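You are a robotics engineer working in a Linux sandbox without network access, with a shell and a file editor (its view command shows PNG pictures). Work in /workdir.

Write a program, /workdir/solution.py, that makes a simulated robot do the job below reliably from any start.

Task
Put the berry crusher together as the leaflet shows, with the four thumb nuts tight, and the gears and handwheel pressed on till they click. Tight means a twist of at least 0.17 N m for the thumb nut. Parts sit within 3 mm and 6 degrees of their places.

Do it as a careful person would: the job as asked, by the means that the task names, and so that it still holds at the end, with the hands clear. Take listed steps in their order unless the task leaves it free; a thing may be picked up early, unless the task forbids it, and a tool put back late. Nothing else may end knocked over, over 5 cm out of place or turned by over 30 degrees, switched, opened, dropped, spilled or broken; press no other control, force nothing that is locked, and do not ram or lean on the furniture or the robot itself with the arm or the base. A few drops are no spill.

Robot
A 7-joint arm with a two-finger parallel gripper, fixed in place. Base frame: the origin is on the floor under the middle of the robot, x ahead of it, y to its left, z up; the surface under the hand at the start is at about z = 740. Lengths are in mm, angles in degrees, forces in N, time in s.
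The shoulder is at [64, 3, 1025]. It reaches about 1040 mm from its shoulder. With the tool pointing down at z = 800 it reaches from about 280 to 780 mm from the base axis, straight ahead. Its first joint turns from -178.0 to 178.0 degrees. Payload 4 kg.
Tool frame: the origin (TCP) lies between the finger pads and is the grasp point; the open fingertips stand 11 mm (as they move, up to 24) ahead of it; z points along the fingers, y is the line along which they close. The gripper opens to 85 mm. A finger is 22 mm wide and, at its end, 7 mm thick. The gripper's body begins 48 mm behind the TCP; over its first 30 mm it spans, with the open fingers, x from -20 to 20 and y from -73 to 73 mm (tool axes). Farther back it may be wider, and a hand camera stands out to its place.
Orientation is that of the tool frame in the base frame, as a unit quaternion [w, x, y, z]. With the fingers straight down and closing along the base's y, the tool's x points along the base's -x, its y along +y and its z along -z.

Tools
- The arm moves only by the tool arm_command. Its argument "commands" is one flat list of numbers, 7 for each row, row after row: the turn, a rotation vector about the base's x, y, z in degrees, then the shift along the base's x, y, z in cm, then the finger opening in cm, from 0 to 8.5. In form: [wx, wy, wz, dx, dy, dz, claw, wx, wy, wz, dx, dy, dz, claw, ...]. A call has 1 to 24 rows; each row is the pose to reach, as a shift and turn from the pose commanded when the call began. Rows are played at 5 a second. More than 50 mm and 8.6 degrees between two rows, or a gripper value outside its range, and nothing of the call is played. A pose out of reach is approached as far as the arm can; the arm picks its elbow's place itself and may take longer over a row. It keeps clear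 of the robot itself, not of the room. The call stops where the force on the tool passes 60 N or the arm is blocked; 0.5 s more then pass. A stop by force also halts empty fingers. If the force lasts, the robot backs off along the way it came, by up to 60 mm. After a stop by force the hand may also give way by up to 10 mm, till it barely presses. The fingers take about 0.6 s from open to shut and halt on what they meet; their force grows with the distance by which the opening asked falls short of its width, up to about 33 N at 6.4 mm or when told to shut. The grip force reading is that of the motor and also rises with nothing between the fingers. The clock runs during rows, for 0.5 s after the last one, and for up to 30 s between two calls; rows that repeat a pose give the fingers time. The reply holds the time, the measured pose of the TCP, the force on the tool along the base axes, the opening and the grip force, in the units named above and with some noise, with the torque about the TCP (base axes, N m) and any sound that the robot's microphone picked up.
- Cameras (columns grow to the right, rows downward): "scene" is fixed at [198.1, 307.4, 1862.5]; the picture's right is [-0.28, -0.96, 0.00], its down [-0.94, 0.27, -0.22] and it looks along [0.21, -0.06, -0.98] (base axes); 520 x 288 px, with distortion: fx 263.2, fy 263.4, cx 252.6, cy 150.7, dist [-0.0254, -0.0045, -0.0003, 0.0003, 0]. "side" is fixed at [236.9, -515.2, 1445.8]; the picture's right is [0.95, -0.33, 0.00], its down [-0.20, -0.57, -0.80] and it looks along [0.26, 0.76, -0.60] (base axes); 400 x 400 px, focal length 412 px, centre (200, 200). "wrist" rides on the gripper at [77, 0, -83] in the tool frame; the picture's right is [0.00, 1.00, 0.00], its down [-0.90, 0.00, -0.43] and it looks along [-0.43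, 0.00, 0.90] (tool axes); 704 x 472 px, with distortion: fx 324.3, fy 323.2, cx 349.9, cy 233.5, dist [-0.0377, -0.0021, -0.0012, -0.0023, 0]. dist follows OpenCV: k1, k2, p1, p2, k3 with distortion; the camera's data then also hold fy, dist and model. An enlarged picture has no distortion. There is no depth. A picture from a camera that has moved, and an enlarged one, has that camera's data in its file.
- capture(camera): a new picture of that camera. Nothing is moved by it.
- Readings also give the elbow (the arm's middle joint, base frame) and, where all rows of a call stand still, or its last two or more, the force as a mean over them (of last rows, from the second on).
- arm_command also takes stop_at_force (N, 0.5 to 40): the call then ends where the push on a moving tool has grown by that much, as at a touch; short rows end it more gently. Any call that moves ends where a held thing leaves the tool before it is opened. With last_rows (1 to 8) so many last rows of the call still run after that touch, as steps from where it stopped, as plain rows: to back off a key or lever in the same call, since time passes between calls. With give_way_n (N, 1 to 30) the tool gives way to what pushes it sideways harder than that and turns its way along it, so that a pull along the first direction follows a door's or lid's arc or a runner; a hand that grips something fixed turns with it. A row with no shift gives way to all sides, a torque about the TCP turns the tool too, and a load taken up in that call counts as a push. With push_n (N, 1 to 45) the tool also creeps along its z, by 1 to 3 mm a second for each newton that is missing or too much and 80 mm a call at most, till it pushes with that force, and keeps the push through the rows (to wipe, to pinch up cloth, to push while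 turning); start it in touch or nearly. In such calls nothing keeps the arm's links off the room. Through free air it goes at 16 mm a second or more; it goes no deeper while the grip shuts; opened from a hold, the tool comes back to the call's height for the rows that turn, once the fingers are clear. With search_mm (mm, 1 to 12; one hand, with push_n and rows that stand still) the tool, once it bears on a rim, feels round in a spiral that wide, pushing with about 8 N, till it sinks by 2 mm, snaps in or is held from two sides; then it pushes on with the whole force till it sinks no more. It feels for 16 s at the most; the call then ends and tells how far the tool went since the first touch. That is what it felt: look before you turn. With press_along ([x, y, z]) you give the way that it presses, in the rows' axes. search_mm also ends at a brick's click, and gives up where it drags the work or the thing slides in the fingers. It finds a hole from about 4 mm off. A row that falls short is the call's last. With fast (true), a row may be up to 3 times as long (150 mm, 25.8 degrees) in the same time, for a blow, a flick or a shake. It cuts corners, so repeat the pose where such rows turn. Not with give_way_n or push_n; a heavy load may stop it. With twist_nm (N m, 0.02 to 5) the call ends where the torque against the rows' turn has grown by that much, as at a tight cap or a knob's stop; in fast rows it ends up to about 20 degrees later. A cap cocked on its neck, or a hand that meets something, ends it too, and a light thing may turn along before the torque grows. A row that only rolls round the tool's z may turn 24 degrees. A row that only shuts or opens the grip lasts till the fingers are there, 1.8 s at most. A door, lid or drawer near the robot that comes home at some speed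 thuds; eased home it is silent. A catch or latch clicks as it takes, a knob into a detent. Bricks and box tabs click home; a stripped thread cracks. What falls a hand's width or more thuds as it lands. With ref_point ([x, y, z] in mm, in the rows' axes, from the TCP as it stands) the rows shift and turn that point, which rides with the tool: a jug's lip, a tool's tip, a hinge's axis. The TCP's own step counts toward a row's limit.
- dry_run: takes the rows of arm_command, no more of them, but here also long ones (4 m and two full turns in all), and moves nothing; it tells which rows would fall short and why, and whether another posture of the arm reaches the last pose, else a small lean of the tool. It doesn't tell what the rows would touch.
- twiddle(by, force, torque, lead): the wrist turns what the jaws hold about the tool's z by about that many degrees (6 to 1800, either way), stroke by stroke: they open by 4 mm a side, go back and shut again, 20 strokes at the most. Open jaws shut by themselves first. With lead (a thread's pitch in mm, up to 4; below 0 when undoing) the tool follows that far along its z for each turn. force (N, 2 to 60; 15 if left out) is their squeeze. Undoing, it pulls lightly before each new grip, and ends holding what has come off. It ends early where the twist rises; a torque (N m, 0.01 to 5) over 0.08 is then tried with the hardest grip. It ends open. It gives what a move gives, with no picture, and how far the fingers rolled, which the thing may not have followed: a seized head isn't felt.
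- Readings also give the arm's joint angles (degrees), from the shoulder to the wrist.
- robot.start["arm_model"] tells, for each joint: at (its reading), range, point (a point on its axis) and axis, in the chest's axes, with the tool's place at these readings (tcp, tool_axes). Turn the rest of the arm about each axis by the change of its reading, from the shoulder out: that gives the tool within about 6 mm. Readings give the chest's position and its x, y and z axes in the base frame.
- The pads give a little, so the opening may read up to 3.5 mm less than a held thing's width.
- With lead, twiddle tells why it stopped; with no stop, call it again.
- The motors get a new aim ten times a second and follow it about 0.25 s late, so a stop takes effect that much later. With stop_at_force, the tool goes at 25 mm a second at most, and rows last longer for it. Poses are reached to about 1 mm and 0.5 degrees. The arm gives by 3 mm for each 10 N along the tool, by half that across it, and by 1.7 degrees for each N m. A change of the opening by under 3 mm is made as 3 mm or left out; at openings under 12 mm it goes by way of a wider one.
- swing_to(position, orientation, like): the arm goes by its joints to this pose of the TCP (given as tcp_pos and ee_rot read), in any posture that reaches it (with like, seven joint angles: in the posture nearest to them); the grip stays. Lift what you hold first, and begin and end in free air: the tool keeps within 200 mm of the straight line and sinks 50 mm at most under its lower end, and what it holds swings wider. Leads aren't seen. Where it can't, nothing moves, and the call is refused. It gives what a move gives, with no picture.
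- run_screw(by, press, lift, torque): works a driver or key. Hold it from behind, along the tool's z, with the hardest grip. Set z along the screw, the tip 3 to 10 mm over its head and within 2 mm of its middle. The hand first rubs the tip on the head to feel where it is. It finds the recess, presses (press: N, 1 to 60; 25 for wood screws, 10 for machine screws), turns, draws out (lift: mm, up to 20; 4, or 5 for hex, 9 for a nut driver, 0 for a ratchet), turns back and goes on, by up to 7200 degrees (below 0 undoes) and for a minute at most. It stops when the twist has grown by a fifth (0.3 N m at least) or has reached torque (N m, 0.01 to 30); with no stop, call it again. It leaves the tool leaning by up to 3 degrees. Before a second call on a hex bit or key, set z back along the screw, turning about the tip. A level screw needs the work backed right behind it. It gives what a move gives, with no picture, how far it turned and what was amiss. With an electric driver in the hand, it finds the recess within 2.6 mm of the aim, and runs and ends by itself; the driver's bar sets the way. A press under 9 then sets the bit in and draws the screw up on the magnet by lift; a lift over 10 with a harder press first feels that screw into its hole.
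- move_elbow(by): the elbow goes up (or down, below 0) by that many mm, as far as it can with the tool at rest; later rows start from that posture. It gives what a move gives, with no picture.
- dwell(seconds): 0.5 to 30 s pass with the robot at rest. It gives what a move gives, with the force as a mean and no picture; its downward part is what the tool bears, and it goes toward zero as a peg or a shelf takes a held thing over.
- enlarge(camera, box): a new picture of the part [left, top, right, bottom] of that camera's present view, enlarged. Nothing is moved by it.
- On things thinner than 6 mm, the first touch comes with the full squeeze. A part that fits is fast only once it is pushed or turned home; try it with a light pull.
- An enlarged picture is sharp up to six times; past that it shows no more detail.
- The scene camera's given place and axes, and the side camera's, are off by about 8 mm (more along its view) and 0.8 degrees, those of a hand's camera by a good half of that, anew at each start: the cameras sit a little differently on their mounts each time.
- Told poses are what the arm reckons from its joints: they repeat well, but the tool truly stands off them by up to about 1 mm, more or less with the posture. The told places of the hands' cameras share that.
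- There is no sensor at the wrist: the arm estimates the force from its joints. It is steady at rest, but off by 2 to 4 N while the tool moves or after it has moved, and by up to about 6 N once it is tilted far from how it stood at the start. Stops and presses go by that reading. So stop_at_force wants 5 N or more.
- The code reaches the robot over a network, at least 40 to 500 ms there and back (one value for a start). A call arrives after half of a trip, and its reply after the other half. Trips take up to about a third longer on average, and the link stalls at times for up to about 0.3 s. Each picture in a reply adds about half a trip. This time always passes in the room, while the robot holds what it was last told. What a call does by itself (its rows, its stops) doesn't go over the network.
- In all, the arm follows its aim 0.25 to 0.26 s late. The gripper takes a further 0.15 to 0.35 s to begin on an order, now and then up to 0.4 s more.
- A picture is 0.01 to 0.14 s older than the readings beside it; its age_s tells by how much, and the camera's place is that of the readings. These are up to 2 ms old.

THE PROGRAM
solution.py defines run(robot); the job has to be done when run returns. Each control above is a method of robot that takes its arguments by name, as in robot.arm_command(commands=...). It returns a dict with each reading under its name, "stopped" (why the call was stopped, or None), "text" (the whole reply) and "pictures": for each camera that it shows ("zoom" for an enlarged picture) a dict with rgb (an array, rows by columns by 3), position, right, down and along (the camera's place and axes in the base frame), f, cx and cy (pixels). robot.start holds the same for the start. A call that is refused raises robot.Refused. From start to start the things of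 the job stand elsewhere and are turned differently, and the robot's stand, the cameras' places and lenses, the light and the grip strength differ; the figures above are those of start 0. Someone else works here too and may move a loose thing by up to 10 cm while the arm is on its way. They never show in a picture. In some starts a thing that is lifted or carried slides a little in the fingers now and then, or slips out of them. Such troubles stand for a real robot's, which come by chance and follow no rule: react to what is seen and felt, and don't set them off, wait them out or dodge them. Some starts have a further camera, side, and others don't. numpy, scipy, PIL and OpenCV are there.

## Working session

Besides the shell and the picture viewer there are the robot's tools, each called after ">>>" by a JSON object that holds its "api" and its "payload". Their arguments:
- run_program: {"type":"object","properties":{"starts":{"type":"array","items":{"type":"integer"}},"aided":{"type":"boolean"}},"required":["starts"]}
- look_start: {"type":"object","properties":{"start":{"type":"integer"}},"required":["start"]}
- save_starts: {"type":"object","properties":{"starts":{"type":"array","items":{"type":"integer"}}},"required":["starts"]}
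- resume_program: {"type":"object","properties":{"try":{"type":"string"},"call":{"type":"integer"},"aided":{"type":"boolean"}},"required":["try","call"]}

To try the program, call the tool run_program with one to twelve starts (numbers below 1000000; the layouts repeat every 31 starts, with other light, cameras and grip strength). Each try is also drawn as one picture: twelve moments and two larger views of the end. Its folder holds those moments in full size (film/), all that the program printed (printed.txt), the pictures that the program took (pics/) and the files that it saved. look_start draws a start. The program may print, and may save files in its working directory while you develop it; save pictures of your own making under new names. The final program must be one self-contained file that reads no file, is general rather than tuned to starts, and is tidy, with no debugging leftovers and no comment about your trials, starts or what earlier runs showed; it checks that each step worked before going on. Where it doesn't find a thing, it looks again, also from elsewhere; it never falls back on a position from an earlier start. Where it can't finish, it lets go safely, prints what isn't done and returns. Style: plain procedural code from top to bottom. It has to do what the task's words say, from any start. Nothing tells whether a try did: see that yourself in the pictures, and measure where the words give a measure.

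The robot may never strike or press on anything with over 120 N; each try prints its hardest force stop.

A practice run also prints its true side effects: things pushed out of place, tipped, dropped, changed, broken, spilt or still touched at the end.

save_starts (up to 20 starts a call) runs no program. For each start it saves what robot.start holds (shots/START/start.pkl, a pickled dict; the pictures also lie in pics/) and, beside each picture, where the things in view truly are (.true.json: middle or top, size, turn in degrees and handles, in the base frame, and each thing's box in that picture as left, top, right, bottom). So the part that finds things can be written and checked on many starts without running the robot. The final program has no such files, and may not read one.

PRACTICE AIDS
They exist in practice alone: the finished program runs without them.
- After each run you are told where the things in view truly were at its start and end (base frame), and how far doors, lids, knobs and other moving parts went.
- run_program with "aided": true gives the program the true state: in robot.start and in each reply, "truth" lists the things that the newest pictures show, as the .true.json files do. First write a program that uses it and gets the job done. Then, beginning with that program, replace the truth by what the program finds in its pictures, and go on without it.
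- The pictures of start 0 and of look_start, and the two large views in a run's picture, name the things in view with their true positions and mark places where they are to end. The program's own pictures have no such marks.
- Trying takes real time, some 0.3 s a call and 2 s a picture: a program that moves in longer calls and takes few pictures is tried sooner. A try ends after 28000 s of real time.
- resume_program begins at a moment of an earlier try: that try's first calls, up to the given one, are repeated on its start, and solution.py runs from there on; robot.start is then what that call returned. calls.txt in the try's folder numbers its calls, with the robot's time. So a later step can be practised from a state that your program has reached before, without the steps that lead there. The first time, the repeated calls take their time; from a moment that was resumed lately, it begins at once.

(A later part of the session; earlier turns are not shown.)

```bash
cd /workdir && cat src/10_geom.py src/50_motion.py src/75_handle.py
```

```text
"""Assemble the berry crusher as its leaflet shows.

Every part is a small solid model whose edges are fitted to pictures of the wrist camera.
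A pose is a 4 x 4 matrix in the base frame; lengths are in mm and angles in degrees.
"""
import heapq
from contextlib import suppress
from itertools import islice, product, takewhile
from types import SimpleNamespace

import cv2
import numpy as np
from scipy import ndimage
from scipy.optimize import least_squares
from scipy.sparse.csgraph import dijkstra
from scipy.spatial.distance import cdist
from scipy.spatial.transform import Rotation

X, Y, Z = np.eye(3)
S = SimpleNamespace()


# ---------------------------------------------------------------- geometry

def unit(v):
    v = np.asarray(v, float)
    return v / np.maximum(np.linalg.norm(v, axis=-1, keepdims=True), 1e-12)


def norm(v):
    return float(np.linalg.norm(v))


def wrap(angle, period=360.0):
    return (angle + period / 2) % period - period / 2


def rotation(vector):
    return cv2.Rodrigues(np.radians(np.asarray(vector, float)))[0]


def rotation_vector(matrix):
    return Rotation.from_matrix(matrix[:3, :3]).as_rotvec(degrees=True)


def pose(place=(0, 0, 0), axes=None):
    T = np.eye(4)
    T[:3, 3] = place
    if axes is not None:
        T[:3, :3] = axes
    return T


def shift(x=0.0, y=0.0, z=0.0):
    return pose((x, y, z))


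def turn(axis, angle):
    return pose(axes=rotation(np.asarray(axis) * angle))


def flat_pose(x, y, z, yaw):
    return shift(x, y, z) @ turn(Z, yaw)


def inverse(T):
    return pose(-T[:3, :3].T @ T[:3, 3], T[:3, :3].T)


def apply(T, points):
    return np.asarray(points, float) @ T[:3, :3].T + T[:3, 3]


def heading(v):
    return float(np.degrees(np.arctan2(v[1], v[0])))


def direction(angle):
    return np.array([np.cos(np.radians(angle)), np.sin(np.radians(angle)), 0.0])


def angle_between(a, b):
    return float(np.degrees(np.arccos(np.clip(unit(a) @ unit(b), -1, 1))))


# ---------------------------------------------------------------- moving the arm

class Trouble(Exception):
    """A step did not go as it should."""


class Hopeless(Exception):
    """The job cannot be finished."""


def take_readings(reply):
    if 'tcp_pos' in reply:
        w, x, y, z = reply['ee_rot']
        S.tool = pose(reply['tcp_pos'], Rotation.from_quat([x, y, z, w]).as_matrix())
        S.force, S.moment = np.array(reply['contact_force'], float), np.array(reply['moment'], float)
        S.width = reply['width']
        S.joints = np.array(reply['joint angles'], float)
    if any(line.startswith('heard') and ('snap' in line or 'click' in line) for line in reply['text'].splitlines()):
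        S.fastened = True
    return reply


def read_arm(start):
    arm = start['arm_model']
    shoulder, elbow, wrist = (np.array(arm['point'][i]) for i in (1, 3, 5))
    S.shoulder = np.array(start['chest position']) + (*arm['point'][0][:2], shoulder[2])
    S.upper_arm, S.forearm, S.hand = norm(elbow - shoulder), norm(wrist - elbow), norm(arm['tcp'] - wrist)


def posture(T):
    """Joint angles for a tool pose with the elbow up, and the reach (mm) that is left to spare."""
    wrist = T[:3, 3] - S.hand * T[:3, 2] - S.shoulder
    a, b, d = S.upper_arm, S.forearm, norm(wrist)
    lift = np.degrees(np.arccos(np.clip((a * a + d * d - b * b) / (2 * a * d), -1, 1)))
    bend = np.degrees(np.arccos(np.clip((d * d - a * a - b * b) / (2 * a * b), -1, 1)))
    swing, lean = heading(wrist), angle_between(wrist, Z) - lift
    M = (rotation(Z * swing) @ rotation(Y * (lean + bend))).T @ T[:3, :3] @ rotation(Z * 180)
    roll, pitch = -heading(M[:, 2]), angle_between(M[:, 2], Z)
    if abs(roll) > 90 and pitch < 40:
        roll, pitch = wrap(roll + 180), -pitch
    spin = -heading((rotation(Y * -pitch) @ rotation(Z * roll) @ M)[:, 0])
    return np.array([swing, lean, 0, bend, roll, pitch, spin]), a + b - d


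def strain(T):
    """Zero for a comfortable pose, growing toward the arm's limits; infinite beyond them."""
    q, spare = posture(T)
    if spare < 6 or q[3] > 141 or abs(q[4]) > 135 or abs(q[5]) > 113 or abs(q[6]) > 168 or abs(q[0]) > 168:
        return np.inf
    return float(np.sum(np.maximum([(35 - spare) / 15, (q[3] - 132) / 8, (q[5] - 100) / 12, (abs(q[6]) - 145) / 20,
                                    (20 - q[5]) / 20 * min(1, abs(q[4]) / 20)], 0)))


def hand_pose(place, roll, lean=(0, 0)):
    """A tool pose by its roll (0: camera outward) and its lean (outward, to the left) from straight down."""
    bearing = heading(np.asarray(place) - S.shoulder)
    return pose(place, rotation(Z * bearing) @ rotation((lean[1], -lean[0], 0)) @ rotation(Z * roll) @ rotation(X * 180))


def tool_pose(q):
    """The tool's pose in a posture with the elbow up."""
    swing, lean, _, bend, roll, pitch, spin = q
    upper, fore = (rotation(Z * swing) @ rotation(Y * angle) for angle in (lean, lean + bend))
    axes = fore @ rotation(Z * -roll) @ rotation(Y * pitch) @ rotation(Z * (180 - spin))
    return pose(S.shoulder + S.upper_arm * upper[:, 2] + S.forearm * fore[:, 2] + S.hand * axes[:, 2], axes)


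def line(start, end, step=45.0, angle=8.0):
    """Poses along the straight way from one tool pose to another."""
    offset, spin = end[:3, 3] - start[:3, 3], rotation_vector(end[:3, :3] @ start[:3, :3].T)
    count = int(max(1, np.ceil(norm(offset) / step), np.ceil(norm(spin) / angle)))
    return [pose(start[:3, 3] + offset * t, rotation(spin * t) @ start[:3, :3]) for t in np.arange(1, count + 1) / count]


def raised(T, by):
    return shift(z=by) @ T


def play(poses, **options):
    """Run through tool poses at the present opening; gives the last reply."""
    for first in range(0, len(poses), 20):
        chunk = poses[first:first + 20]
        rows = [[*rotation_vector(T[:3, :3] @ S.aim[:3, :3].T), *(T[:3, 3] - S.aim[:3, 3]) / 10, S.opening / 10]
                for T in chunk]
        reply = take_readings(S.robot.arm_command(commands=np.round(rows, 4).ravel().tolist(), **options))
        cut_short = reply['stopped'] or 'out of reach' in reply['text']
        S.aim = S.tool if cut_short else chunk[-1]
        if cut_short:
            break
    return reply


def go(*targets, step=45.0):
    """Straight moves through free air; a hand that ends a little off is given time, then led on from where it is."""
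    poses = [S.aim]
    for T in targets:
        poses += line(poses[-1], T, step)
    goal, reply = poses[-1], play(poses[1:] + poses[-1:])
    for afresh in (False, True, False):
        if not reply['stopped'] and norm(S.force) < 20 and 3 < norm(S.tool[:3, 3] - goal[:3, 3]) < 40:
            log('   resync', afresh, S.tool[:3, 3] - goal[:3, 3], S.force)
            S.aim = S.tool if afresh else S.aim
            reply = play(line(S.aim, goal, step) + [goal] * 2)
    if reply['stopped'] or norm(S.tool[:3, 3] - goal[:3, 3]) > 10:
        raise Trouble(f"the hand did not get through ({reply['stopped'] or 'out of reach'})")


def set_opening(opening):
    S.opening = float(np.clip(opening, 0, 85))
    return play([S.aim] * 3)


def within_reach(T):
    """The pose itself, or the nearest one toward the shoulder that the arm can take."""
    for _ in range(60):
        if posture(T)[1] >= 12:
            break
        T = pose(-5 * direction(heading(T[:3, 3] - S.shoulder))) @ T
    return T


def lifted(T, level):
    """The pose raised to a level, with the hand leaning back as far as the wrist needs."""
    for _ in range(4 if level > T[2, 3] else 0):
        q = posture(within_reach(raised(T, level - T[2, 3])))[0]
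        q[5] = min(q[5], 111)
        T = tool_pose(q)
    return T


def arc(start, end, least=1):
    """Poses on the way that the joints take, which keeps all of them within their ranges."""
    a, b = posture(start)[0], posture(end)[0]
    near = S.joints[6] + (S.joints[4] - a[4]) * np.cos(np.radians(a[5]))
    a[6] = near + wrap(a[6] - near)
    count = max(least, int(norm((b - a) * (2, 2, 0, 1.5, 1, 1, 1)) / 7) + 1)
    return [tool_pose(a + (b - a) * t) for t in np.arange(1, count + 1) / count]


def swing(T):
    """Go to a pose in free air in the posture with the elbow up."""
    x, y, z, w = Rotation.from_matrix(T[:3, :3]).as_quat().tolist()
    take_readings(S.robot.swing_to(position=T[:3, 3].tolist(), orientation=[w, x, y, z], like=posture(T)[0].tolist()))
    S.aim = S.tool


def unwind():
    """Raise the hand and swing back to the usual posture, where the elbow has drifted aside or the wrist has turned over.

    A load is swung only where the wrist need not be turned over to hold it so.
    """
    drifted, turned_over = abs(wrap(S.joints[2])) > 68, S.joints[5] < 10
    if turned_over and posture(S.tool)[0][5] > 25 if S.held else drifted or turned_over:
        above = hand_pose(S.shoulder * (1, 1, 0) + 480 * direction(heading(S.aim[:3, 3] - S.shoulder)) + (S.bench + 380) * Z, 0)
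        play(line(S.aim, lifted(S.aim, S.bench + 330)))
        if S.tool[2, 3] < S.bench + 280:
            play(line(S.aim, pose(above[:3, 3], S.aim[:3, :3])))
        log('   UNWIND', S.joints, S.tool[2, 3] - S.bench)
        with suppress(S.robot.Refused):
            swing(above)


def creep(T, way, run, tolerance):
    """Come to a pose along a way in short steps, aiming off sideways as far as the arm's friction asks.

    Gives that offset.
    """
    offset = np.zeros(3)
    for _ in range(4):
        for left in np.linspace(run, 0, 4):
            P = pose(-way * left) @ T
            go(pose(offset) @ P)
            error = P[:3, 3] - S.tool[:3, 3]
            error -= way * (error @ way)
            if left:
                offset = (offset + 0.6 * error * (left < run)).clip(-2, 2)
        if norm(error) < tolerance:
            break
        offset = (offset + 0.6 * error).clip(-2, 2)
    return offset


# ---------------------------------------------------------------- taking and carrying

FIRM_GRIP = (0.4, 0.3, 0.4, 0.4, 0.5, 0.4)


def refit(thing, views, span, enough=PRESENT):
    """Fit a thing at rest to new views, within span mm of where it was; gives the share of its edges that the last one meets."""
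    model, cover = thing.kind.model, cover_for(thing.T, thing)
    if len(visible_edges(views[-1], model, thing.T, cover).index) < 20:
        return 1.0
    motions = rest_motions(thing.kind, thing.T)
    spin = min(period_of(thing.kind, thing.T) / 2, 80 * span / abs(model.points).max(), 2 * span)
    T = coarse_fit(views[-1:], model, raised(thing.T, thing.level - thing.T[2, 3]), motions, (span, span, spin)[:len(motions)], cover)[0]
    motions = np.vstack([twists(T, (T[2, :3],)), rest_motions(thing.kind, T)])
    slack = (0.3, 9, 9, 9)[:len(motions)]
    T, met = fine_fit(views[-1:], model, T, motions, cover, slack=slack)
    if met > enough and len(views) > 1:
        T = fine_fit(views, model, raised(T, thing.level - T[2, 3]), motions, cover, (0.7, 0.5, 0.35), slack)[0]
    log('  refit', T[:3, 3] - thing.T[:3, 3], wrap(heading(T[:3, 0]) - heading(thing.T[:3, 0])), 'z', T[2, 3] - thing.level, 'met', met)
    show(views[-1], [(model, T)], cover)
    if met > enough:
        thing.T = T
    return met


def pad_pose(tool):
    return tool @ shift(z=fingertip(S.width) - 8)


def holding():
    return S.held is not None and S.width > max(S.held.width - 5, 1.2) and S.opening == 0


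def other_grips(view, model, cover, spins):
    """Fits of the held part as it lay before, slid down, or pushed round by about these spins; each with the lead that it needs."""
    pads, before = pad_pose(view.tool), view.tool @ S.held.anchors[-1]
    motions = twists(pads, (X, Y, Z), (X, Y, Z))
    for anchor in S.held.anchors[:-1][:3]:
        yield *fine_fit([view], model, view.tool @ anchor, motions, cover, slack=FIRM_GRIP), 0.03
    down = unit(-pads[2, :3] * (1, 0, 1))
    fallen = coarse_fit([view], model, pose(pads[:3, :3] @ down * 6) @ before, twists(pads, (down,)), (6,), cover)[0]
    yield *fine_fit([view], model, fallen, motions, cover, slack=(1, 0.3, 1, 0.4, 1.5, 0.4)), 0.05
    for spin in spins:
        pushed = displaced(before, motions[4:5], [spin])
        for spans in ((8, 10, 7), (1.5, 2, 2)):
            pushed = coarse_fit([view], model, pushed, motions[[0, 2, 4]], spans, cover)[0]
        yield *fine_fit([view], model, pushed, motions, cover, slack=(2, 0.3, 2, 0.4, 3, 0.4)), 0.12


def watch_grip(view, touched=False):
    """Measure how the held part lies in the fingers. Only edges that showed before can tell that it has moved."""
    thing, pads = S.held, pad_pose(view.tool)
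    if not holding():
        raise Trouble(f'the {thing.kind.name} is not in the fingers')
    model, before = thing.kind.model, view.tool @ thing.anchors[-1]
    cover, motions = cover_for(before), twists(pads, (X, Y, Z), (X, Y, Z))
    T, met = fine_fit([view], model, before, motions, cover, slack=FIRM_GRIP)
    if thing.shown:
        known = SimpleNamespace(**{**vars(model), 'weights': model.weights * np.mean(thing.shown, 0) ** 2})
        kept, met = fine_fit([view], known, before, motions, cover, (0.5, 0.35), FIRM_GRIP)
        spins = (0, -12, 12, -25, 25) * bool(touched or met < 0.5) + (-38, 38, -51, 51) * bool(met < 0.3)
        rivals = [(rival_met - lead, rival_met, rival) for rival, rival_met, lead in other_grips(view, known, cover, spins)
                  if rival_met - lead > met and advantage(view, known, rival, kept, cover) > 0.3]
        if rivals:
            log('    moved', met, [r[1] for r in rivals])
            _, met, T = max(rivals, key=lambda entry: entry[0])
            thing.anchors.append(inverse(view.tool) @ T)
    D = inverse(pads) @ T @ inverse(before) @ pads; log('  grip', D[:3, 3].round(1), rotation_vector(D).round(1), met)
    show(view, [(model, T)], cover)
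    edges = matched_edges(view, model, T, 0.35, cover)
    if edges and len(edges.index) >= 20:
        if met < 0.3:
            raise Trouble(f'the {thing.kind.name} is not in the fingers as it should be')
        thing.shown.append(np.mean(thing.shown, 0) if thing.shown else np.zeros(len(model.points)))
        thing.shown[-1][edges.index] = edges.met
    thing.T, thing.grip = T, inverse(view.tool) @ T


def frame_seen(view):
    """The frame's pose as this view shows it, free of what the arm's posture adds."""
    cover = [plane for thing in S.things[1:] if thing.seated or thing is S.held
             for plane in placed_planes(thing.kind.model.walls, thing.T)]
    motions = twists(raised(S.frame, 90), (X, Y, Z), (Z,))
    F, met = fine_fit([view], S.kinds['frame'].model, S.frame, motions, cover, slack=(1, 1, 1, 0.2))
    log('  frame', (inverse(S.frame) @ F)[:3, 3], heading(F[:3, 0]) - heading(S.frame[:3, 0]), met)
    show(view, [(S.kinds['frame'].model, F)], cover)
    return F if met > 0.3 else S.frame


def take(option):
    """Go to a loose thing, look at it on the way down and grip it."""
    thing, planned = option.thing, option.thing.T
    views = []

    def target():
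        turns = period_of(thing.kind, planned) > 90
        return (thing.T if turns else pose(thing.T[:3, 3], planned[:3, :3])) @ option.pick

    def check(span):
        views.append(look())
        sure, least = (0.5, 0.22) if thing.stray else (PRESENT, PRESENT)
        if refit(thing, views, span, sure) < least:
            forget(thing)
            raise Trouble(f'the {thing.kind.name} is not where it was')

    travel(target() @ shift(z=-70), opening=option.opening)
    check(8)
    go(target() @ shift(z=-32))
    check(2)
    if advance(target(), step=6)['stopped']:
        S.shunned.append(target())
        forget(thing)
        raise Trouble(f'the fingers met something on their way to the {thing.kind.name}')
    check(2)
    set_opening(0)
    log('  closed', S.width, 'off', (inverse(S.tool) @ target())[:3, 3])
    drift = inverse(pad_pose(S.tool)) @ pad_pose(target())
    squared = shift(drift[0, 3], 0, drift[2, 3]) @ turn(Y, rotation_vector(drift)[1])
    thing.grip = pad_pose(np.eye(4)) @ squared @ inverse(pad_pose(target() @ inverse(option.pick) @ option.G)) @ thing.T
    thing.anchors, thing.shown, thing.home = [thing.grip], [], thing.T
    thing.width, thing.side, S.held = option.width, option.side, thing
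    watch_grip(look())


def advance(aim, force=8, step=3):
    """Go on to a pose till something is touched."""
    return play(line(S.aim, aim, step) + [aim], stop_at_force=force)


def let_go(opening, back=45):
    thing = S.held
    thing.T = S.tool @ thing.grip
    set_opening(opening)
    S.held = None
    reply = play(line(S.aim, S.aim @ shift(z=-back), 15) + [S.aim @ shift(z=-back)])
    if reply['stopped']:
        forget(thing)
        raise Trouble(f'the hand caught on its way back from the {thing.kind.name}')
    return thing


def set_down(place):
    """Put the held part on the bench. One that tips from there onto its base has to be found anew."""
    travel(raised(place, 20) @ inverse(S.held.grip))
    with suppress(Trouble):
        watch_grip(look())
        go(raised(place, 10) @ inverse(S.held.grip))
    advance(raised(place, -1.5) @ inverse(S.held.grip))
    thing = let_go(S.held.width + 14)
    thing.T, thing.level = place, place[2, 3]
    if 0.3 < place[2, 2] < 0.99 or refit(thing, [look()], 6) < PRESENT:
        forget(thing)


def shove(thing):
    """Push a thing that cannot be gripped where it lies toward a free place; it then has to be found anew."""
    opening = min(norm(thing.kind.model.high - thing.kind.model.low) / 4, 30)
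    plan = plan_shove(thing, opening)
    log('SHOVE', thing.kind.name, plan and (apply(inverse(S.frame), plan[0][:3, 3]), S.frame[:3, :3].T @ plan[1]))
    if plan is None:
        forget(thing)
        raise Trouble(f'the {thing.kind.name} cannot be reached')
    start, move = plan
    travel(raised(start, 90), opening=opening)
    if not advance(start, step=6)['stopped']:
        advance(pose(move) @ start, 14, 5)
    thing.T = pose((S.tool - start)[:3, 3] * (1, 1, 0)) @ thing.T
    forget(thing)
    back = pose(-5 * unit(move)) @ S.aim
    go(back, raised(back, 90), step=15)


def put_away():
    """Set the held part down at a free place."""
    thing = S.held
    thing.T = S.tool @ thing.grip
    places = [(place, price + rank) for rank, spot in enumerate(free_spots(thing)) for place, price in free_places(thing, spot, thing.side)]
    if thing.home[2, 3] < S.bench + thing.kind.rest + 3:
        places.append((thing.home, 12))
    tools = [raised(place, 8) @ inverse(thing.grip) for place, _ in places]
    prices = [price + strain(T) + leaving_price(T, thing.width + 14, thing) for T, (_, price) in zip(tools, places)]
    if min(prices, default=np.inf) == np.inf:
        raise Trouble(f'there is no room to put the {thing.kind.name} down')
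    set_down(places[int(np.argmin(prices))][0])
```

```bash
cd /workdir && cat src/80_steps.py src/90_run.py dev/debug.py
```

```text
# ---------------------------------------------------------------- fitting a part

NUDGES = 2 * np.array([(0, 0), (0, 0), (0, 1), (0, -1), (1, 0), (-1, 0), (1, 1), (-1, -1), (1, -1), (-1, 1)])


def make_steps():
    """The leaflet's steps. A part enters along its seat's z and first meets the others at the distance entry.

    It has to be lined up within the tolerance. It may be let go up to the distance drop before its seat,
    or has to be screwed or pressed on from the distance fastens.
    """
    def step(name, seat, entry, tolerance, spins=(0, 180), axis=Z, drop=0, fastens=0):
        return SimpleNamespace(name=name, seat=seat, entry=entry, tolerance=tolerance, drop=drop, axis=axis,
                               spins=[turn(axis, spin) for spin in spins], fastens=fastens)

    def on_shaft(x, y):
        return shift(x, y, ROLLER_Z) @ turn(Y, 90)

    sides, round_about = list(product((-1, 1), repeat=2)), range(0, 360, 15)
    return [step('pan', shift(z=5), 92, 1.0),
            *[step('bearing', shift(a * WALL_X, -b * ROLLER_Y, 70), 27, 0.45) for a, b in sides],
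            step('blue roller', shift(0, ROLLER_Y, ROLLER_Z), 26, 0.6, range(-50, 51, 10), X),
            step('red roller', shift(0, -ROLLER_Y, ROLLER_Z), 26, 0.6, range(-60, 61, 5), X),
            *[step('guard', shift(0, y, 56), 41, 0.5, drop=28) for y in (47.8, -47.8)],
            *[step('bar', shift(x, 0, WALL_TOP), 35, 0.6, drop=12) for x in (-WALL_X, WALL_X)],
            *[step('nut', shift(a * WALL_X, -b * STUD_Y, 119), 13, 0.6, round_about, fastens=9) for a, b in sides],
            step('blue gear', on_shaft(81, ROLLER_Y), 21, 0.5, round_about, fastens=6),
            step('red gear', on_shaft(81, -ROLLER_Y), 41, 0.5, round_about, fastens=6),
            step('wheel', on_shaft(102, -ROLLER_Y), 20, 0.5, round_about, fastens=6),
            step('hopper', shift(z=113), 26, 0.8)]


def outward(step):
    return S.frame[:3, :3] @ step.seat[:3, 2]


def seat_places(step, option):
    """The poses in which the hand may leave a part at its seat, with their prices."""
    if step.name == 'nut' and option.tilt:
        return []
    places = [(raised(S.frame @ step.seat, up) @ spin, up / 4) for spin in step.spins for up in range(0, step.drop + 1, 2)]
    return [(place, price + (1 + place[2, 0]) * (step.name == 'wheel')) for place, price in places]


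def off_seat(step, T):
    """How far (mm) and how askew (degrees) a part in this pose is from its seat."""
    offset = inverse(S.frame @ step.seat) @ T
    askew = angle_between(offset[:3, :3] @ step.axis, step.axis)
    if len(step.spins) == 2:
        askew = min(norm(rotation_vector(spin @ offset)) for spin in step.spins)
    return norm(offset[:3, 3]), askew


def is_started(step, T):
    """Whether a part in this pose is so far on its stud or shaft that it only has to be fastened."""
    distance, askew = off_seat(step, T)
    return distance < step.fastens and askew < 6 and norm(apply(inverse(S.frame @ step.seat), T[:3, 3])[:2]) < 3


def way_out(step, T):
    """The move that gets a part in this pose clear: back along its way in, or else up."""
    offset = apply(inverse(S.frame @ step.seat), T[:3, 3])
    if norm(offset[:2]) < 12 and offset[2] < step.entry + 10:
        return outward(step) * (step.entry + 22 - offset[2])
    return 8 * Z


def fetch(step):
    """Take a part for a step; gives the pose at its seat, in the frame's axes.

    A part that lies badly is only set down in a better way or pushed to a better place, and None is given.
    """
    def plan_onward(things):
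        return best_plan(pick_options(things, grasps), lambda option: seat_places(step, option), outward(step) * (step.entry + 32), 5)

    grasps, things = grasps_for(step.name), loose(step.name)
    things = [thing for thing in things if thing.stray] or things
    plan = plan_onward(things)
    aside = None if plan else next(filter(None, (plan_aside(thing, plan_onward) for thing in things)), None)
    if not plan and not aside:
        return shove(things[0])
    option, place = plan or aside
    log('PLAN' if plan else 'ASIDE', step.name, option.tilt, option.opening, option.cost, option.side, (inverse(S.frame) @ place @ option.G)[:3, 2:].T)
    take(option)
    if not (plan and is_started(step, S.held.T)):
        go(pose(way_out(step, S.held.T)) @ S.aim, step=15)
    if plan:
        return pose(step.seat[:3, 3], S.frame[:3, :3].T @ place[:3, :3])
    set_down(place)


def line_up(step, place, nudge):
    """Bring the held part to just before the entry; gives its goal, and the offset that the arm's aim needs."""
    def sight():
        view = look()
        watch_grip(view)
        return frame_seen(view) @ pose(step.seat[:3, :2] @ nudge) @ place

    out = outward(step)
    go(pose(out * (step.entry + 15)) @ sight() @ inverse(S.held.grip))
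    goal = sight()
    for _ in range(3):
        offset = creep(pose(out * (step.entry + 3)) @ goal @ inverse(S.held.grip), -out, 10, step.tolerance)
        goal = sight()
        error = np.cross(S.held.T[:3, 3] - goal[:3, 3], out)
        log('  lined', inverse(S.frame)[:3, :3] @ (S.held.T[:3, 3] - goal[:3, 3]), rotation_vector(inverse(goal) @ S.held.T))
        if norm(error) < step.tolerance + 0.35:
            break
    return goal, offset


def insert(step, place):
    """Bring the held part into its seat; where it catches, draw it back and try a little aside."""
    out, hand, slack = outward(step), hand_model(release_opening(S.held)), step.fastens or 3
    travel(pose(out * (step.entry + 32)) @ S.frame @ place @ inverse(S.held.grip))
    for attempt, nudge in enumerate(NUDGES):
        mesh = turn(Z, 7 * (attempt % 3) * (step.name == 'red gear'))
        goal, offset = line_up(step, place @ mesh, nudge * step.tolerance)
        goals = (pose(out * up) @ goal for up in range(step.drop + 6))
        goal = next((G for G in goals if clearance(hand, G @ inverse(S.held.grip)) > 1), None)
        if goal is None:
            go(pose(out * 15) @ S.aim)
            raise Trouble(f'the {step.name} lies badly in the fingers')
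        advance(pose(offset - out) @ goal @ inverse(S.held.grip))
        watch_grip(look(), touched=True)
        short, askew = (S.held.T[:3, 3] - goal[:3, 3]) @ out, angle_between(S.held.T[:3, 2], goal[:3, 2])
        log('  LOWERED' if short < slack and askew < 3.5 else '  CAUGHT', inverse(S.frame)[:3, :3] @ (S.held.T[:3, 3] - goal[:3, 3]), askew, 'up', (goal[:3, 3] - (S.frame @ place)[:3, 3]) @ out)
        if short < slack and askew < 3.5:
            return
        height = (S.tool @ S.held.anchors[0] - S.frame @ place)[:3, 3] @ out
        go(pose(out * (step.entry + 22 - height)) @ S.aim, step=6)
    raise Trouble(f'the {step.name} does not go in')


def press_home(step):
    """Push a gear or the wheel along its shaft, harder each time, till it snaps on."""
    start = S.tool
    for depth, force in ((14, 20), (22, 30), (30, 40)):
        if S.fastened:
            break
        advance(pose(-outward(step) * depth) @ start, force, 2)
        log('  pressed', S.frame[:3, :3].T @ S.force, S.fastened)
        go(pose(outward(step) * ((S.tool - start)[:3, 3] @ outward(step))) @ start, step=6)
    if not S.fastened:
        raise Trouble(f'the {step.name} does not click')


def screw_down(step):
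    """Turn a nut that sits on its stud until it stays tight. A hand that strays from it is brought back."""
    place = S.tool[:3, 3].copy()
    lowest = place[2] - (S.held.T - S.frame @ step.seat)[2, 3]
    for torque in (0.3,) * 7 + (0.22,) * 3:
        reply = take_readings(S.robot.twiddle(by=1800, force=15, torque=torque, lead=1.0))
        S.aim, S.opening = S.tool, S.width
        S.fastened = 'twist' in (reply['stopped'] or '') and reply['fingers rolled'] < 25
        place[2] = max(place[2] - reply['fingers rolled'] / 360, lowest)
        log('  twiddled', S.tool[:3, 3] - place, S.force, S.width, angle_between(S.tool[:3, 2], -Z))
        if S.fastened:
            return
        if norm(S.tool[:3, 3] - place) > 2.5 or S.width < S.held.width:
            set_opening(S.held.width + 12)
            advance(flat_pose(*place, heading(S.tool[:3, 0])) @ turn(X, 180))
    raise Trouble('the nut does not get tight')


def sits_well(step, T):
    distance, askew = off_seat(step, T)
    return distance < 2.9 and askew < 4.5 and (S.fastened or not step.fastens)


def check_seat(step, thing, place):
    """Measure a part that was let go; where it doesn't seem to be on its seat, it has to be found anew."""
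    view = look()
    seat = frame_seen(view) @ place
    model, cover = thing.kind.model, cover_for(thing.T, thing)
    motions = twists(pose(seat[:3, 3], S.frame[:3, :3]), (X, Y, Z), (X, Y, Z))
    T = coarse_fit([view], model, seat, motions[:3], (2.5, 2.5, 2.5), cover)[0]
    T, met = fine_fit([view], model, T, motions, cover, slack=(2, 2, 1.5, 1.5, 1.5, 1.5))
    show(view, [(model, T)], cover)
    log('  SEAT', thing.kind.name, (inverse(seat) @ T)[:3, 3], rotation_vector(inverse(seat) @ T), met)
    T[:3, 3] -= outward(step) * min(0, (T - seat)[:3, 3] @ outward(step))
    thing.T = S.frame @ place
    if met < PRESENT * thing.kind.plainness or not sits_well(step, thing.T @ inverse(seat) @ T):
        forget(thing)
        raise Trouble(f'the {thing.kind.name} is not on its seat')
    thing.seated = True


def try_step(step):
    """Bring a part to its seat, or at least into a better position."""
    find_all(S.kinds[step.name])
    if missing(S.kinds[step.name]):
        raise Hopeless(f'a {step.name} was not found')
    for thing in loose(step.name):
        if sits_well(step, thing.T):
            thing.seated = True
            return 'done'
    S.fastened = False
    place = fetch(step)
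    if place is None:
        return 'more'
    if not is_started(step, S.tool @ S.held.grip):
        insert(step, place)
    if step.name == 'nut':
        screw_down(step)
    elif step.fastens:
        press_home(step)
    check_seat(step, let_go(release_opening(S.held), 45 if step.seat[2, 2] > 0.5 else 65), place)
    return 'done'


def recover(step):
    """After a mishap: put a held part away or note its loss, and get the hand into the open."""
    take_readings(S.robot.dwell(seconds=2))
    S.aim = S.tool
    if S.held:
        S.held.T = S.tool @ S.held.grip
    if holding() and not is_started(step, S.held.T):
        advance(pose(way_out(step, S.held.T)) @ S.aim, 35, 5)
        put_away()
        return
    if holding():
        set_opening(release_opening(S.held))
    if S.held:
        forget(S.held)
        S.held = None
    if headroom(S.tool) < 20:
        ways = [line(S.aim, T, 5) for T in (S.aim @ shift(z=-50), raised(S.aim, 50))]
        play(max(ways, key=lambda poses: sum(min(clearance(hand_model(S.width), T), 5) for T in poses)), stop_at_force=20)


def persist(action, step=None):
    """Do an action, anew after each mishap and for as long as it tells that more is to do."""
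    reason = None
    for _ in range(14 if step else 3):
        try:
            if reason:
                recover(step)
                reason = None
            if action() != 'more':
                return
        except (Trouble, S.robot.Refused) as trouble:
            log('TROUBLE', trouble, S.width, apply(inverse(S.frame), S.tool[:3, 3]) if hasattr(S, 'frame') else '', S.joints.round())
            reason = trouble
    raise Hopeless(reason or f'the {step.name} cannot be brought upright')


def fit_part(step):
    S.fastened, S.shunned = False, []
    persist(lambda: try_step(step), step)


# ---------------------------------------------------------------- the job

def leave(step):
    """Let go of whatever is still held, as low as can be, and take the hand clear."""
    try:
        if S.held:
            recover(step)
    except (Trouble, S.robot.Refused):
        S.aim = S.tool
        if holding():
            advance(raised(S.aim, S.bench - S.aim[2, 3]), step=5)
            set_opening(S.held.width + 14)
    play(line(S.aim, lifted(S.aim, S.bench + 330)))


def run(robot):
    begin(robot)
    S.steps = make_steps()
    try:
        persist(calibrate)
        persist(survey)
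        while S.steps:
            fit_part(S.steps[0])
            S.steps.pop(0)
        print('The berry crusher is put together.')
    except Hopeless as reason:
        print(f'Stopped: {reason}. Not fitted:', ', '.join(step.name for step in S.steps))
    leave(S.steps[0] if S.steps else None)

# ---- debugging layer (practice only)
import pickle, base64, time as _time
_LOG = open('log.txt', 'w')
def log(*a):
    print(*[np.round(x, 2).tolist() if isinstance(x, np.ndarray) else round(float(x), 2) if isinstance(x, (float, np.floating)) else x for x in a], file=_LOG, flush=True)
_N = [0, 0, 0]
def keep_view(v):
    _N[0] += 1; v.n = _N[0]
    d = {k: getattr(v, k) for k in ('told', 'T', 'focal', 'centre', 'dist', 'tool')}
    d['width'] = S.width; d['png'] = cv2.imencode('.png', v.rgb)[1]
    d['things'] = [(t.kind.name, t.T, t.seated, t.grip if t is S.held else None) for t in S.things]; d['tint'] = S.tint
    pickle.dump(d, open(f'v{v.n:03d}.pkl', 'wb'))
    return v
_wrist_view = wrist_view
def wrist_view(p):
    v = keep_view(_wrist_view(p)); log('   view', v.n, 'call', _N[1]); return v
def show(view, items, cover=()):
    im = getattr(view, 'drawn', None)
    if im is None:
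        im = cv2.resize((255 * (view.rgb[:, :, ::-1] / 255.) ** 0.75).astype(np.uint8), None, fx=2, fy=2, interpolation=cv2.INTER_CUBIC)
    for m, T in items:
        e = visible_edges(view, m, T, cover)
        for p, a in zip((e.pixels + 0.5) * 2 - 0.5, e.along):
            cv2.line(im, tuple(np.rint((p - a * 1.5) * 16).astype(int).tolist()), tuple(np.rint((p + a * 1.5) * 16).astype(int).tolist()), (255, 0, 255), 1, cv2.LINE_AA, 4)
    view.drawn = im
    cv2.imwrite(f's{view.n:03d}.jpg', im, [cv2.IMWRITE_JPEG_QUALITY, 88])
class _Robot:
    def __init__(self, r): self.r, self.start, self.Refused = r, r.start, r.Refused
    def __getattr__(self, name):
        def call(**k):
            _N[1] += 1
            out = getattr(self.r, name)(**k)
            _N[2] = out.get('time', _N[2])
            extra = [l for l in out['text'].split('\n') if l and not l.startswith(_PLAIN)]
            if name not in ('capture', 'enlarge') and (extra or out.get('stopped')): log('   >>', _N[1], name, ' / '.join(extra)[:420])
            return out
        return call
_PLAIN = ('time:', 'tcp_pos', 'ee_rot', 'contact_force', 'moment', 'width', 'grasp_force', 'joint angles', 'elbow', 'chest', 'mean force', 'joints allow', 'stops so far')
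_begin = begin
def begin(robot): _begin(_Robot(robot))
def checkpoint(label):
    d = {k: v for k, v in vars(S).items() if k not in ('robot', 'kinds', 'hands', 'things', 'held', 'channels')}
    d['things'] = [{**vars(t), 'kind': t.kind.name, 'is_held': t is S.held} for t in S.things]; d['N'] = list(_N)
    pickle.dump(d, open(f'ck_{label}.pkl', 'wb')); log('== checkpoint', label, 'call', _N[1], 't', _N[2], 'j', S.joints.round())
def restore(robot):
    d = pickle.loads(base64.b64decode(_STATE)); _N[:] = d.pop('N')
    vars(S).update(last_seen=None, shunned=[], fastened=False); vars(S).update(d); S.last_seen = S.last_seen if isinstance(S.last_seen, dict) else {}; S.robot = _Robot(robot); S.kinds = make_kinds(); S.hands = {}; S.channels = []
    S.things = [SimpleNamespace(**{'stray': False, **t, 'kind': S.kinds[t['kind']]}) for t in d['things']]
    S.held = next((t for t in S.things if t.is_held), None)
```

```bash
cd /workdir && diff /tmp/src_ctx9_start/30_vision.py src/30_vision.py; cat dev/l7.py; cat dev/resume.sh; grep -n "log(\|show(" src/*.py | cut -c1-170
```

```text
4c4
<     """A picture with its camera; self.cover lists the solids that may hide things in it."""
---
>     """A picture with its camera, the solids that cover things in it, and how much its edges are heeded in a rough search."""
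10c10
<     return SimpleNamespace(rgb=rgb, tone=tone, grain=max(grain, 0.15), told=told, T=told, cover=[],
---
>     return SimpleNamespace(rgb=rgb, tone=tone, grain=max(grain, 0.15), told=told, T=told, cover=[], heed=255,
132c132
<             maps = np.array([(255 * c).astype(np.uint8) for c in edge_channels(view.tone, view.grain)])
---
>             maps = np.array([(view.heed * c).astype(np.uint8) for c in edge_channels(view.tone, view.grain)])
# replay identify for the first inspect after each drop of the given runs
exec(open('dev/eng.py').read()); import re
offline(0); ims=[]; quiet='-v' not in sys.argv
_log=log
def log(*a):
    if not quiet or a[0]=='FOUND': _log('     ',*a)
for spec in [a for a in sys.argv[1:] if a!='-v']:
    run,_,only=spec.partition(':')
    L=open(glob.glob(f'runs/{run}*/log.txt')[0]).read().split('\n')
    for i,l in enumerate(L):
        m=re.match(r'## DROP (.*?) natural \[(.*?)\]',l)
        if not m or only and m[1]!=only: continue
        ns=[int(x.split()[1]) for x in L[i:i+8] if x.startswith('   view')][:3]
        old=next((x for x in L[i:i+40] if x.startswith('FOUND '+m[1])),'not found at once')
        load_ck(run,'s0'); world(run,ns[0]); S.held=None; kind=S.kinds[m[1]]; S.steps=make_steps()[sum(t.seated for t in S.things)-1:]
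        S.things=[t for t in S.things]; G=pose(apply(S.frame,eval(m[2])),S.frame[:3,:3]); views=[rv(run,k) for k in ns]
        print('==',run,m[1],m[2],'| old',old[:75]); t=time.time(); ok=identify(kind,views,G); print('     ',ok,round(time.time()-t),'s',flush=True)
#!/bin/bash
# resume.sh run label main.py
cd /workdir
python3 - "$@" <<'PY'
import sys,pickle,base64,glob
f=glob.glob(f'runs/{sys.argv[1]}*/ck_{sys.argv[2]}.pkl')[0]; b=open(f,'rb').read()
open('/tmp/state.py','w').write(f"_STATE={base64.b64encode(b)!r}\n"); print('try',f.split('/')[1],'call',pickle.loads(b)['N'][1])
PY
dev/build.sh /tmp/state.py $3
src/50_motion.py:101:            log('   resync', afresh, S.tool[:3, 3] - goal[:3, 3], S.force)
src/50_motion.py:158:        log('   UNWIND', S.joints, S.tool[2, 3] - S.bench)
src/65_detect.py:149:        log(kind.name, apply(inverse(S.frame), T[:3, 3]).round(), round(heading(T[:3, 0])), round(score, 2), overlaps(kind, T)) if score > 0.25 else 
src/67_lost.py:44:            for size, (z, y, x) in sorted(zip(bulk, centres), key=lambda blob: abs(np.log(blob[0]))) if 0.03 < size < 12]
src/67_lost.py:88:    log('   locate', kind.name, apply(inverse(S.frame), lead[:3, 3]).round(), [(round(f[0]), round(float(f[2]), 2), f[1][2, :3].round(1).tolist()) for f
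src/67_lost.py:131:    log('   box', kind.name, [(round(f[0]), round(float(f[2]), 2), apply(inverse(S.frame), middle_of(kind, f[1])).round().tolist(), f[1][2, :3].round(1
src/67_lost.py:207:        log('FOUND', kind.name, apply(inverse(S.frame), middle_of(kind, T)), T[2, :3], max(fits, key=lambda fit: fit[0])[2], 'ev', max(fit[0] for fit i
src/67_lost.py:208:        for view in views: show(view, [(kind.model, T)], cover_for(T))
src/67_lost.py:221:    log('   there?', thing.kind.name, met)
src/75_handle.py:19:    log('  refit', T[:3, 3] - thing.T[:3, 3], wrap(heading(T[:3, 0]) - heading(thing.T[:3, 0])), 'z', T[2, 3] - thing.level, 'met', met)
src/75_handle.py:20:    show(views[-1], [(model, T)], cover)
src/75_handle.py:65:            log('    moved', met, [r[1] for r in rivals])
src/75_handle.py:68:    D = inverse(pads) @ T @ inverse(before) @ pads; log('  grip', D[:3, 3].round(1), rotation_vector(D).round(1), met)
src/75_handle.py:69:    show(view, [(model, T)], cover)
src/75_handle.py:85:    log('  frame', (inverse(S.frame) @ F)[:3, 3], heading(F[:3, 0]) - heading(S.frame[:3, 0]), met)
src/75_handle.py:86:    show(view, [(S.kinds['frame'].model, F)], cover)
src/75_handle.py:116:    log('  closed', S.width, 'off', (inverse(S.tool) @ target())[:3, 3])
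src/75_handle.py:159:    log('SHOVE', thing.kind.name, plan and (apply(inverse(S.frame), plan[0][:3, 3]), S.frame[:3, :3].T @ plan[1]))
src/80_steps.py:83:    log('PLAN' if plan else 'ASIDE', step.name, option.tilt, option.opening, option.cost, option.side, (inverse(S.frame) @ place @ option.G)[:3, 2:].T)
src/80_steps.py:106:        log('  lined', inverse(S.frame)[:3, :3] @ (S.held.T[:3, 3] - goal[:3, 3]), rotation_vector(inverse(goal) @ S.held.T))
src/80_steps.py:127:        log('  LOWERED' if short < slack and askew < 3.5 else '  CAUGHT', inverse(S.frame)[:3, :3] @ (S.held.T[:3, 3] - goal[:3, 3]), askew, 'up', (go
src/80_steps.py:142:        log('  pressed', S.frame[:3, :3].T @ S.force, S.fastened)
src/80_steps.py:157:        log('  twiddled', S.tool[:3, 3] - place, S.force, S.width, angle_between(S.tool[:3, 2], -Z))
src/80_steps.py:179:    show(view, [(model, T)], cover)
src/80_steps.py:180:    log('  SEAT', thing.kind.name, (inverse(seat) @ T)[:3, 3], rotation_vector(inverse(seat) @ T), met)
src/80_steps.py:243:            log('TROUBLE', trouble, S.width, apply(inverse(S.frame), S.tool[:3, 3]) if hasattr(S, 'frame') else '', S.joints.round())
```

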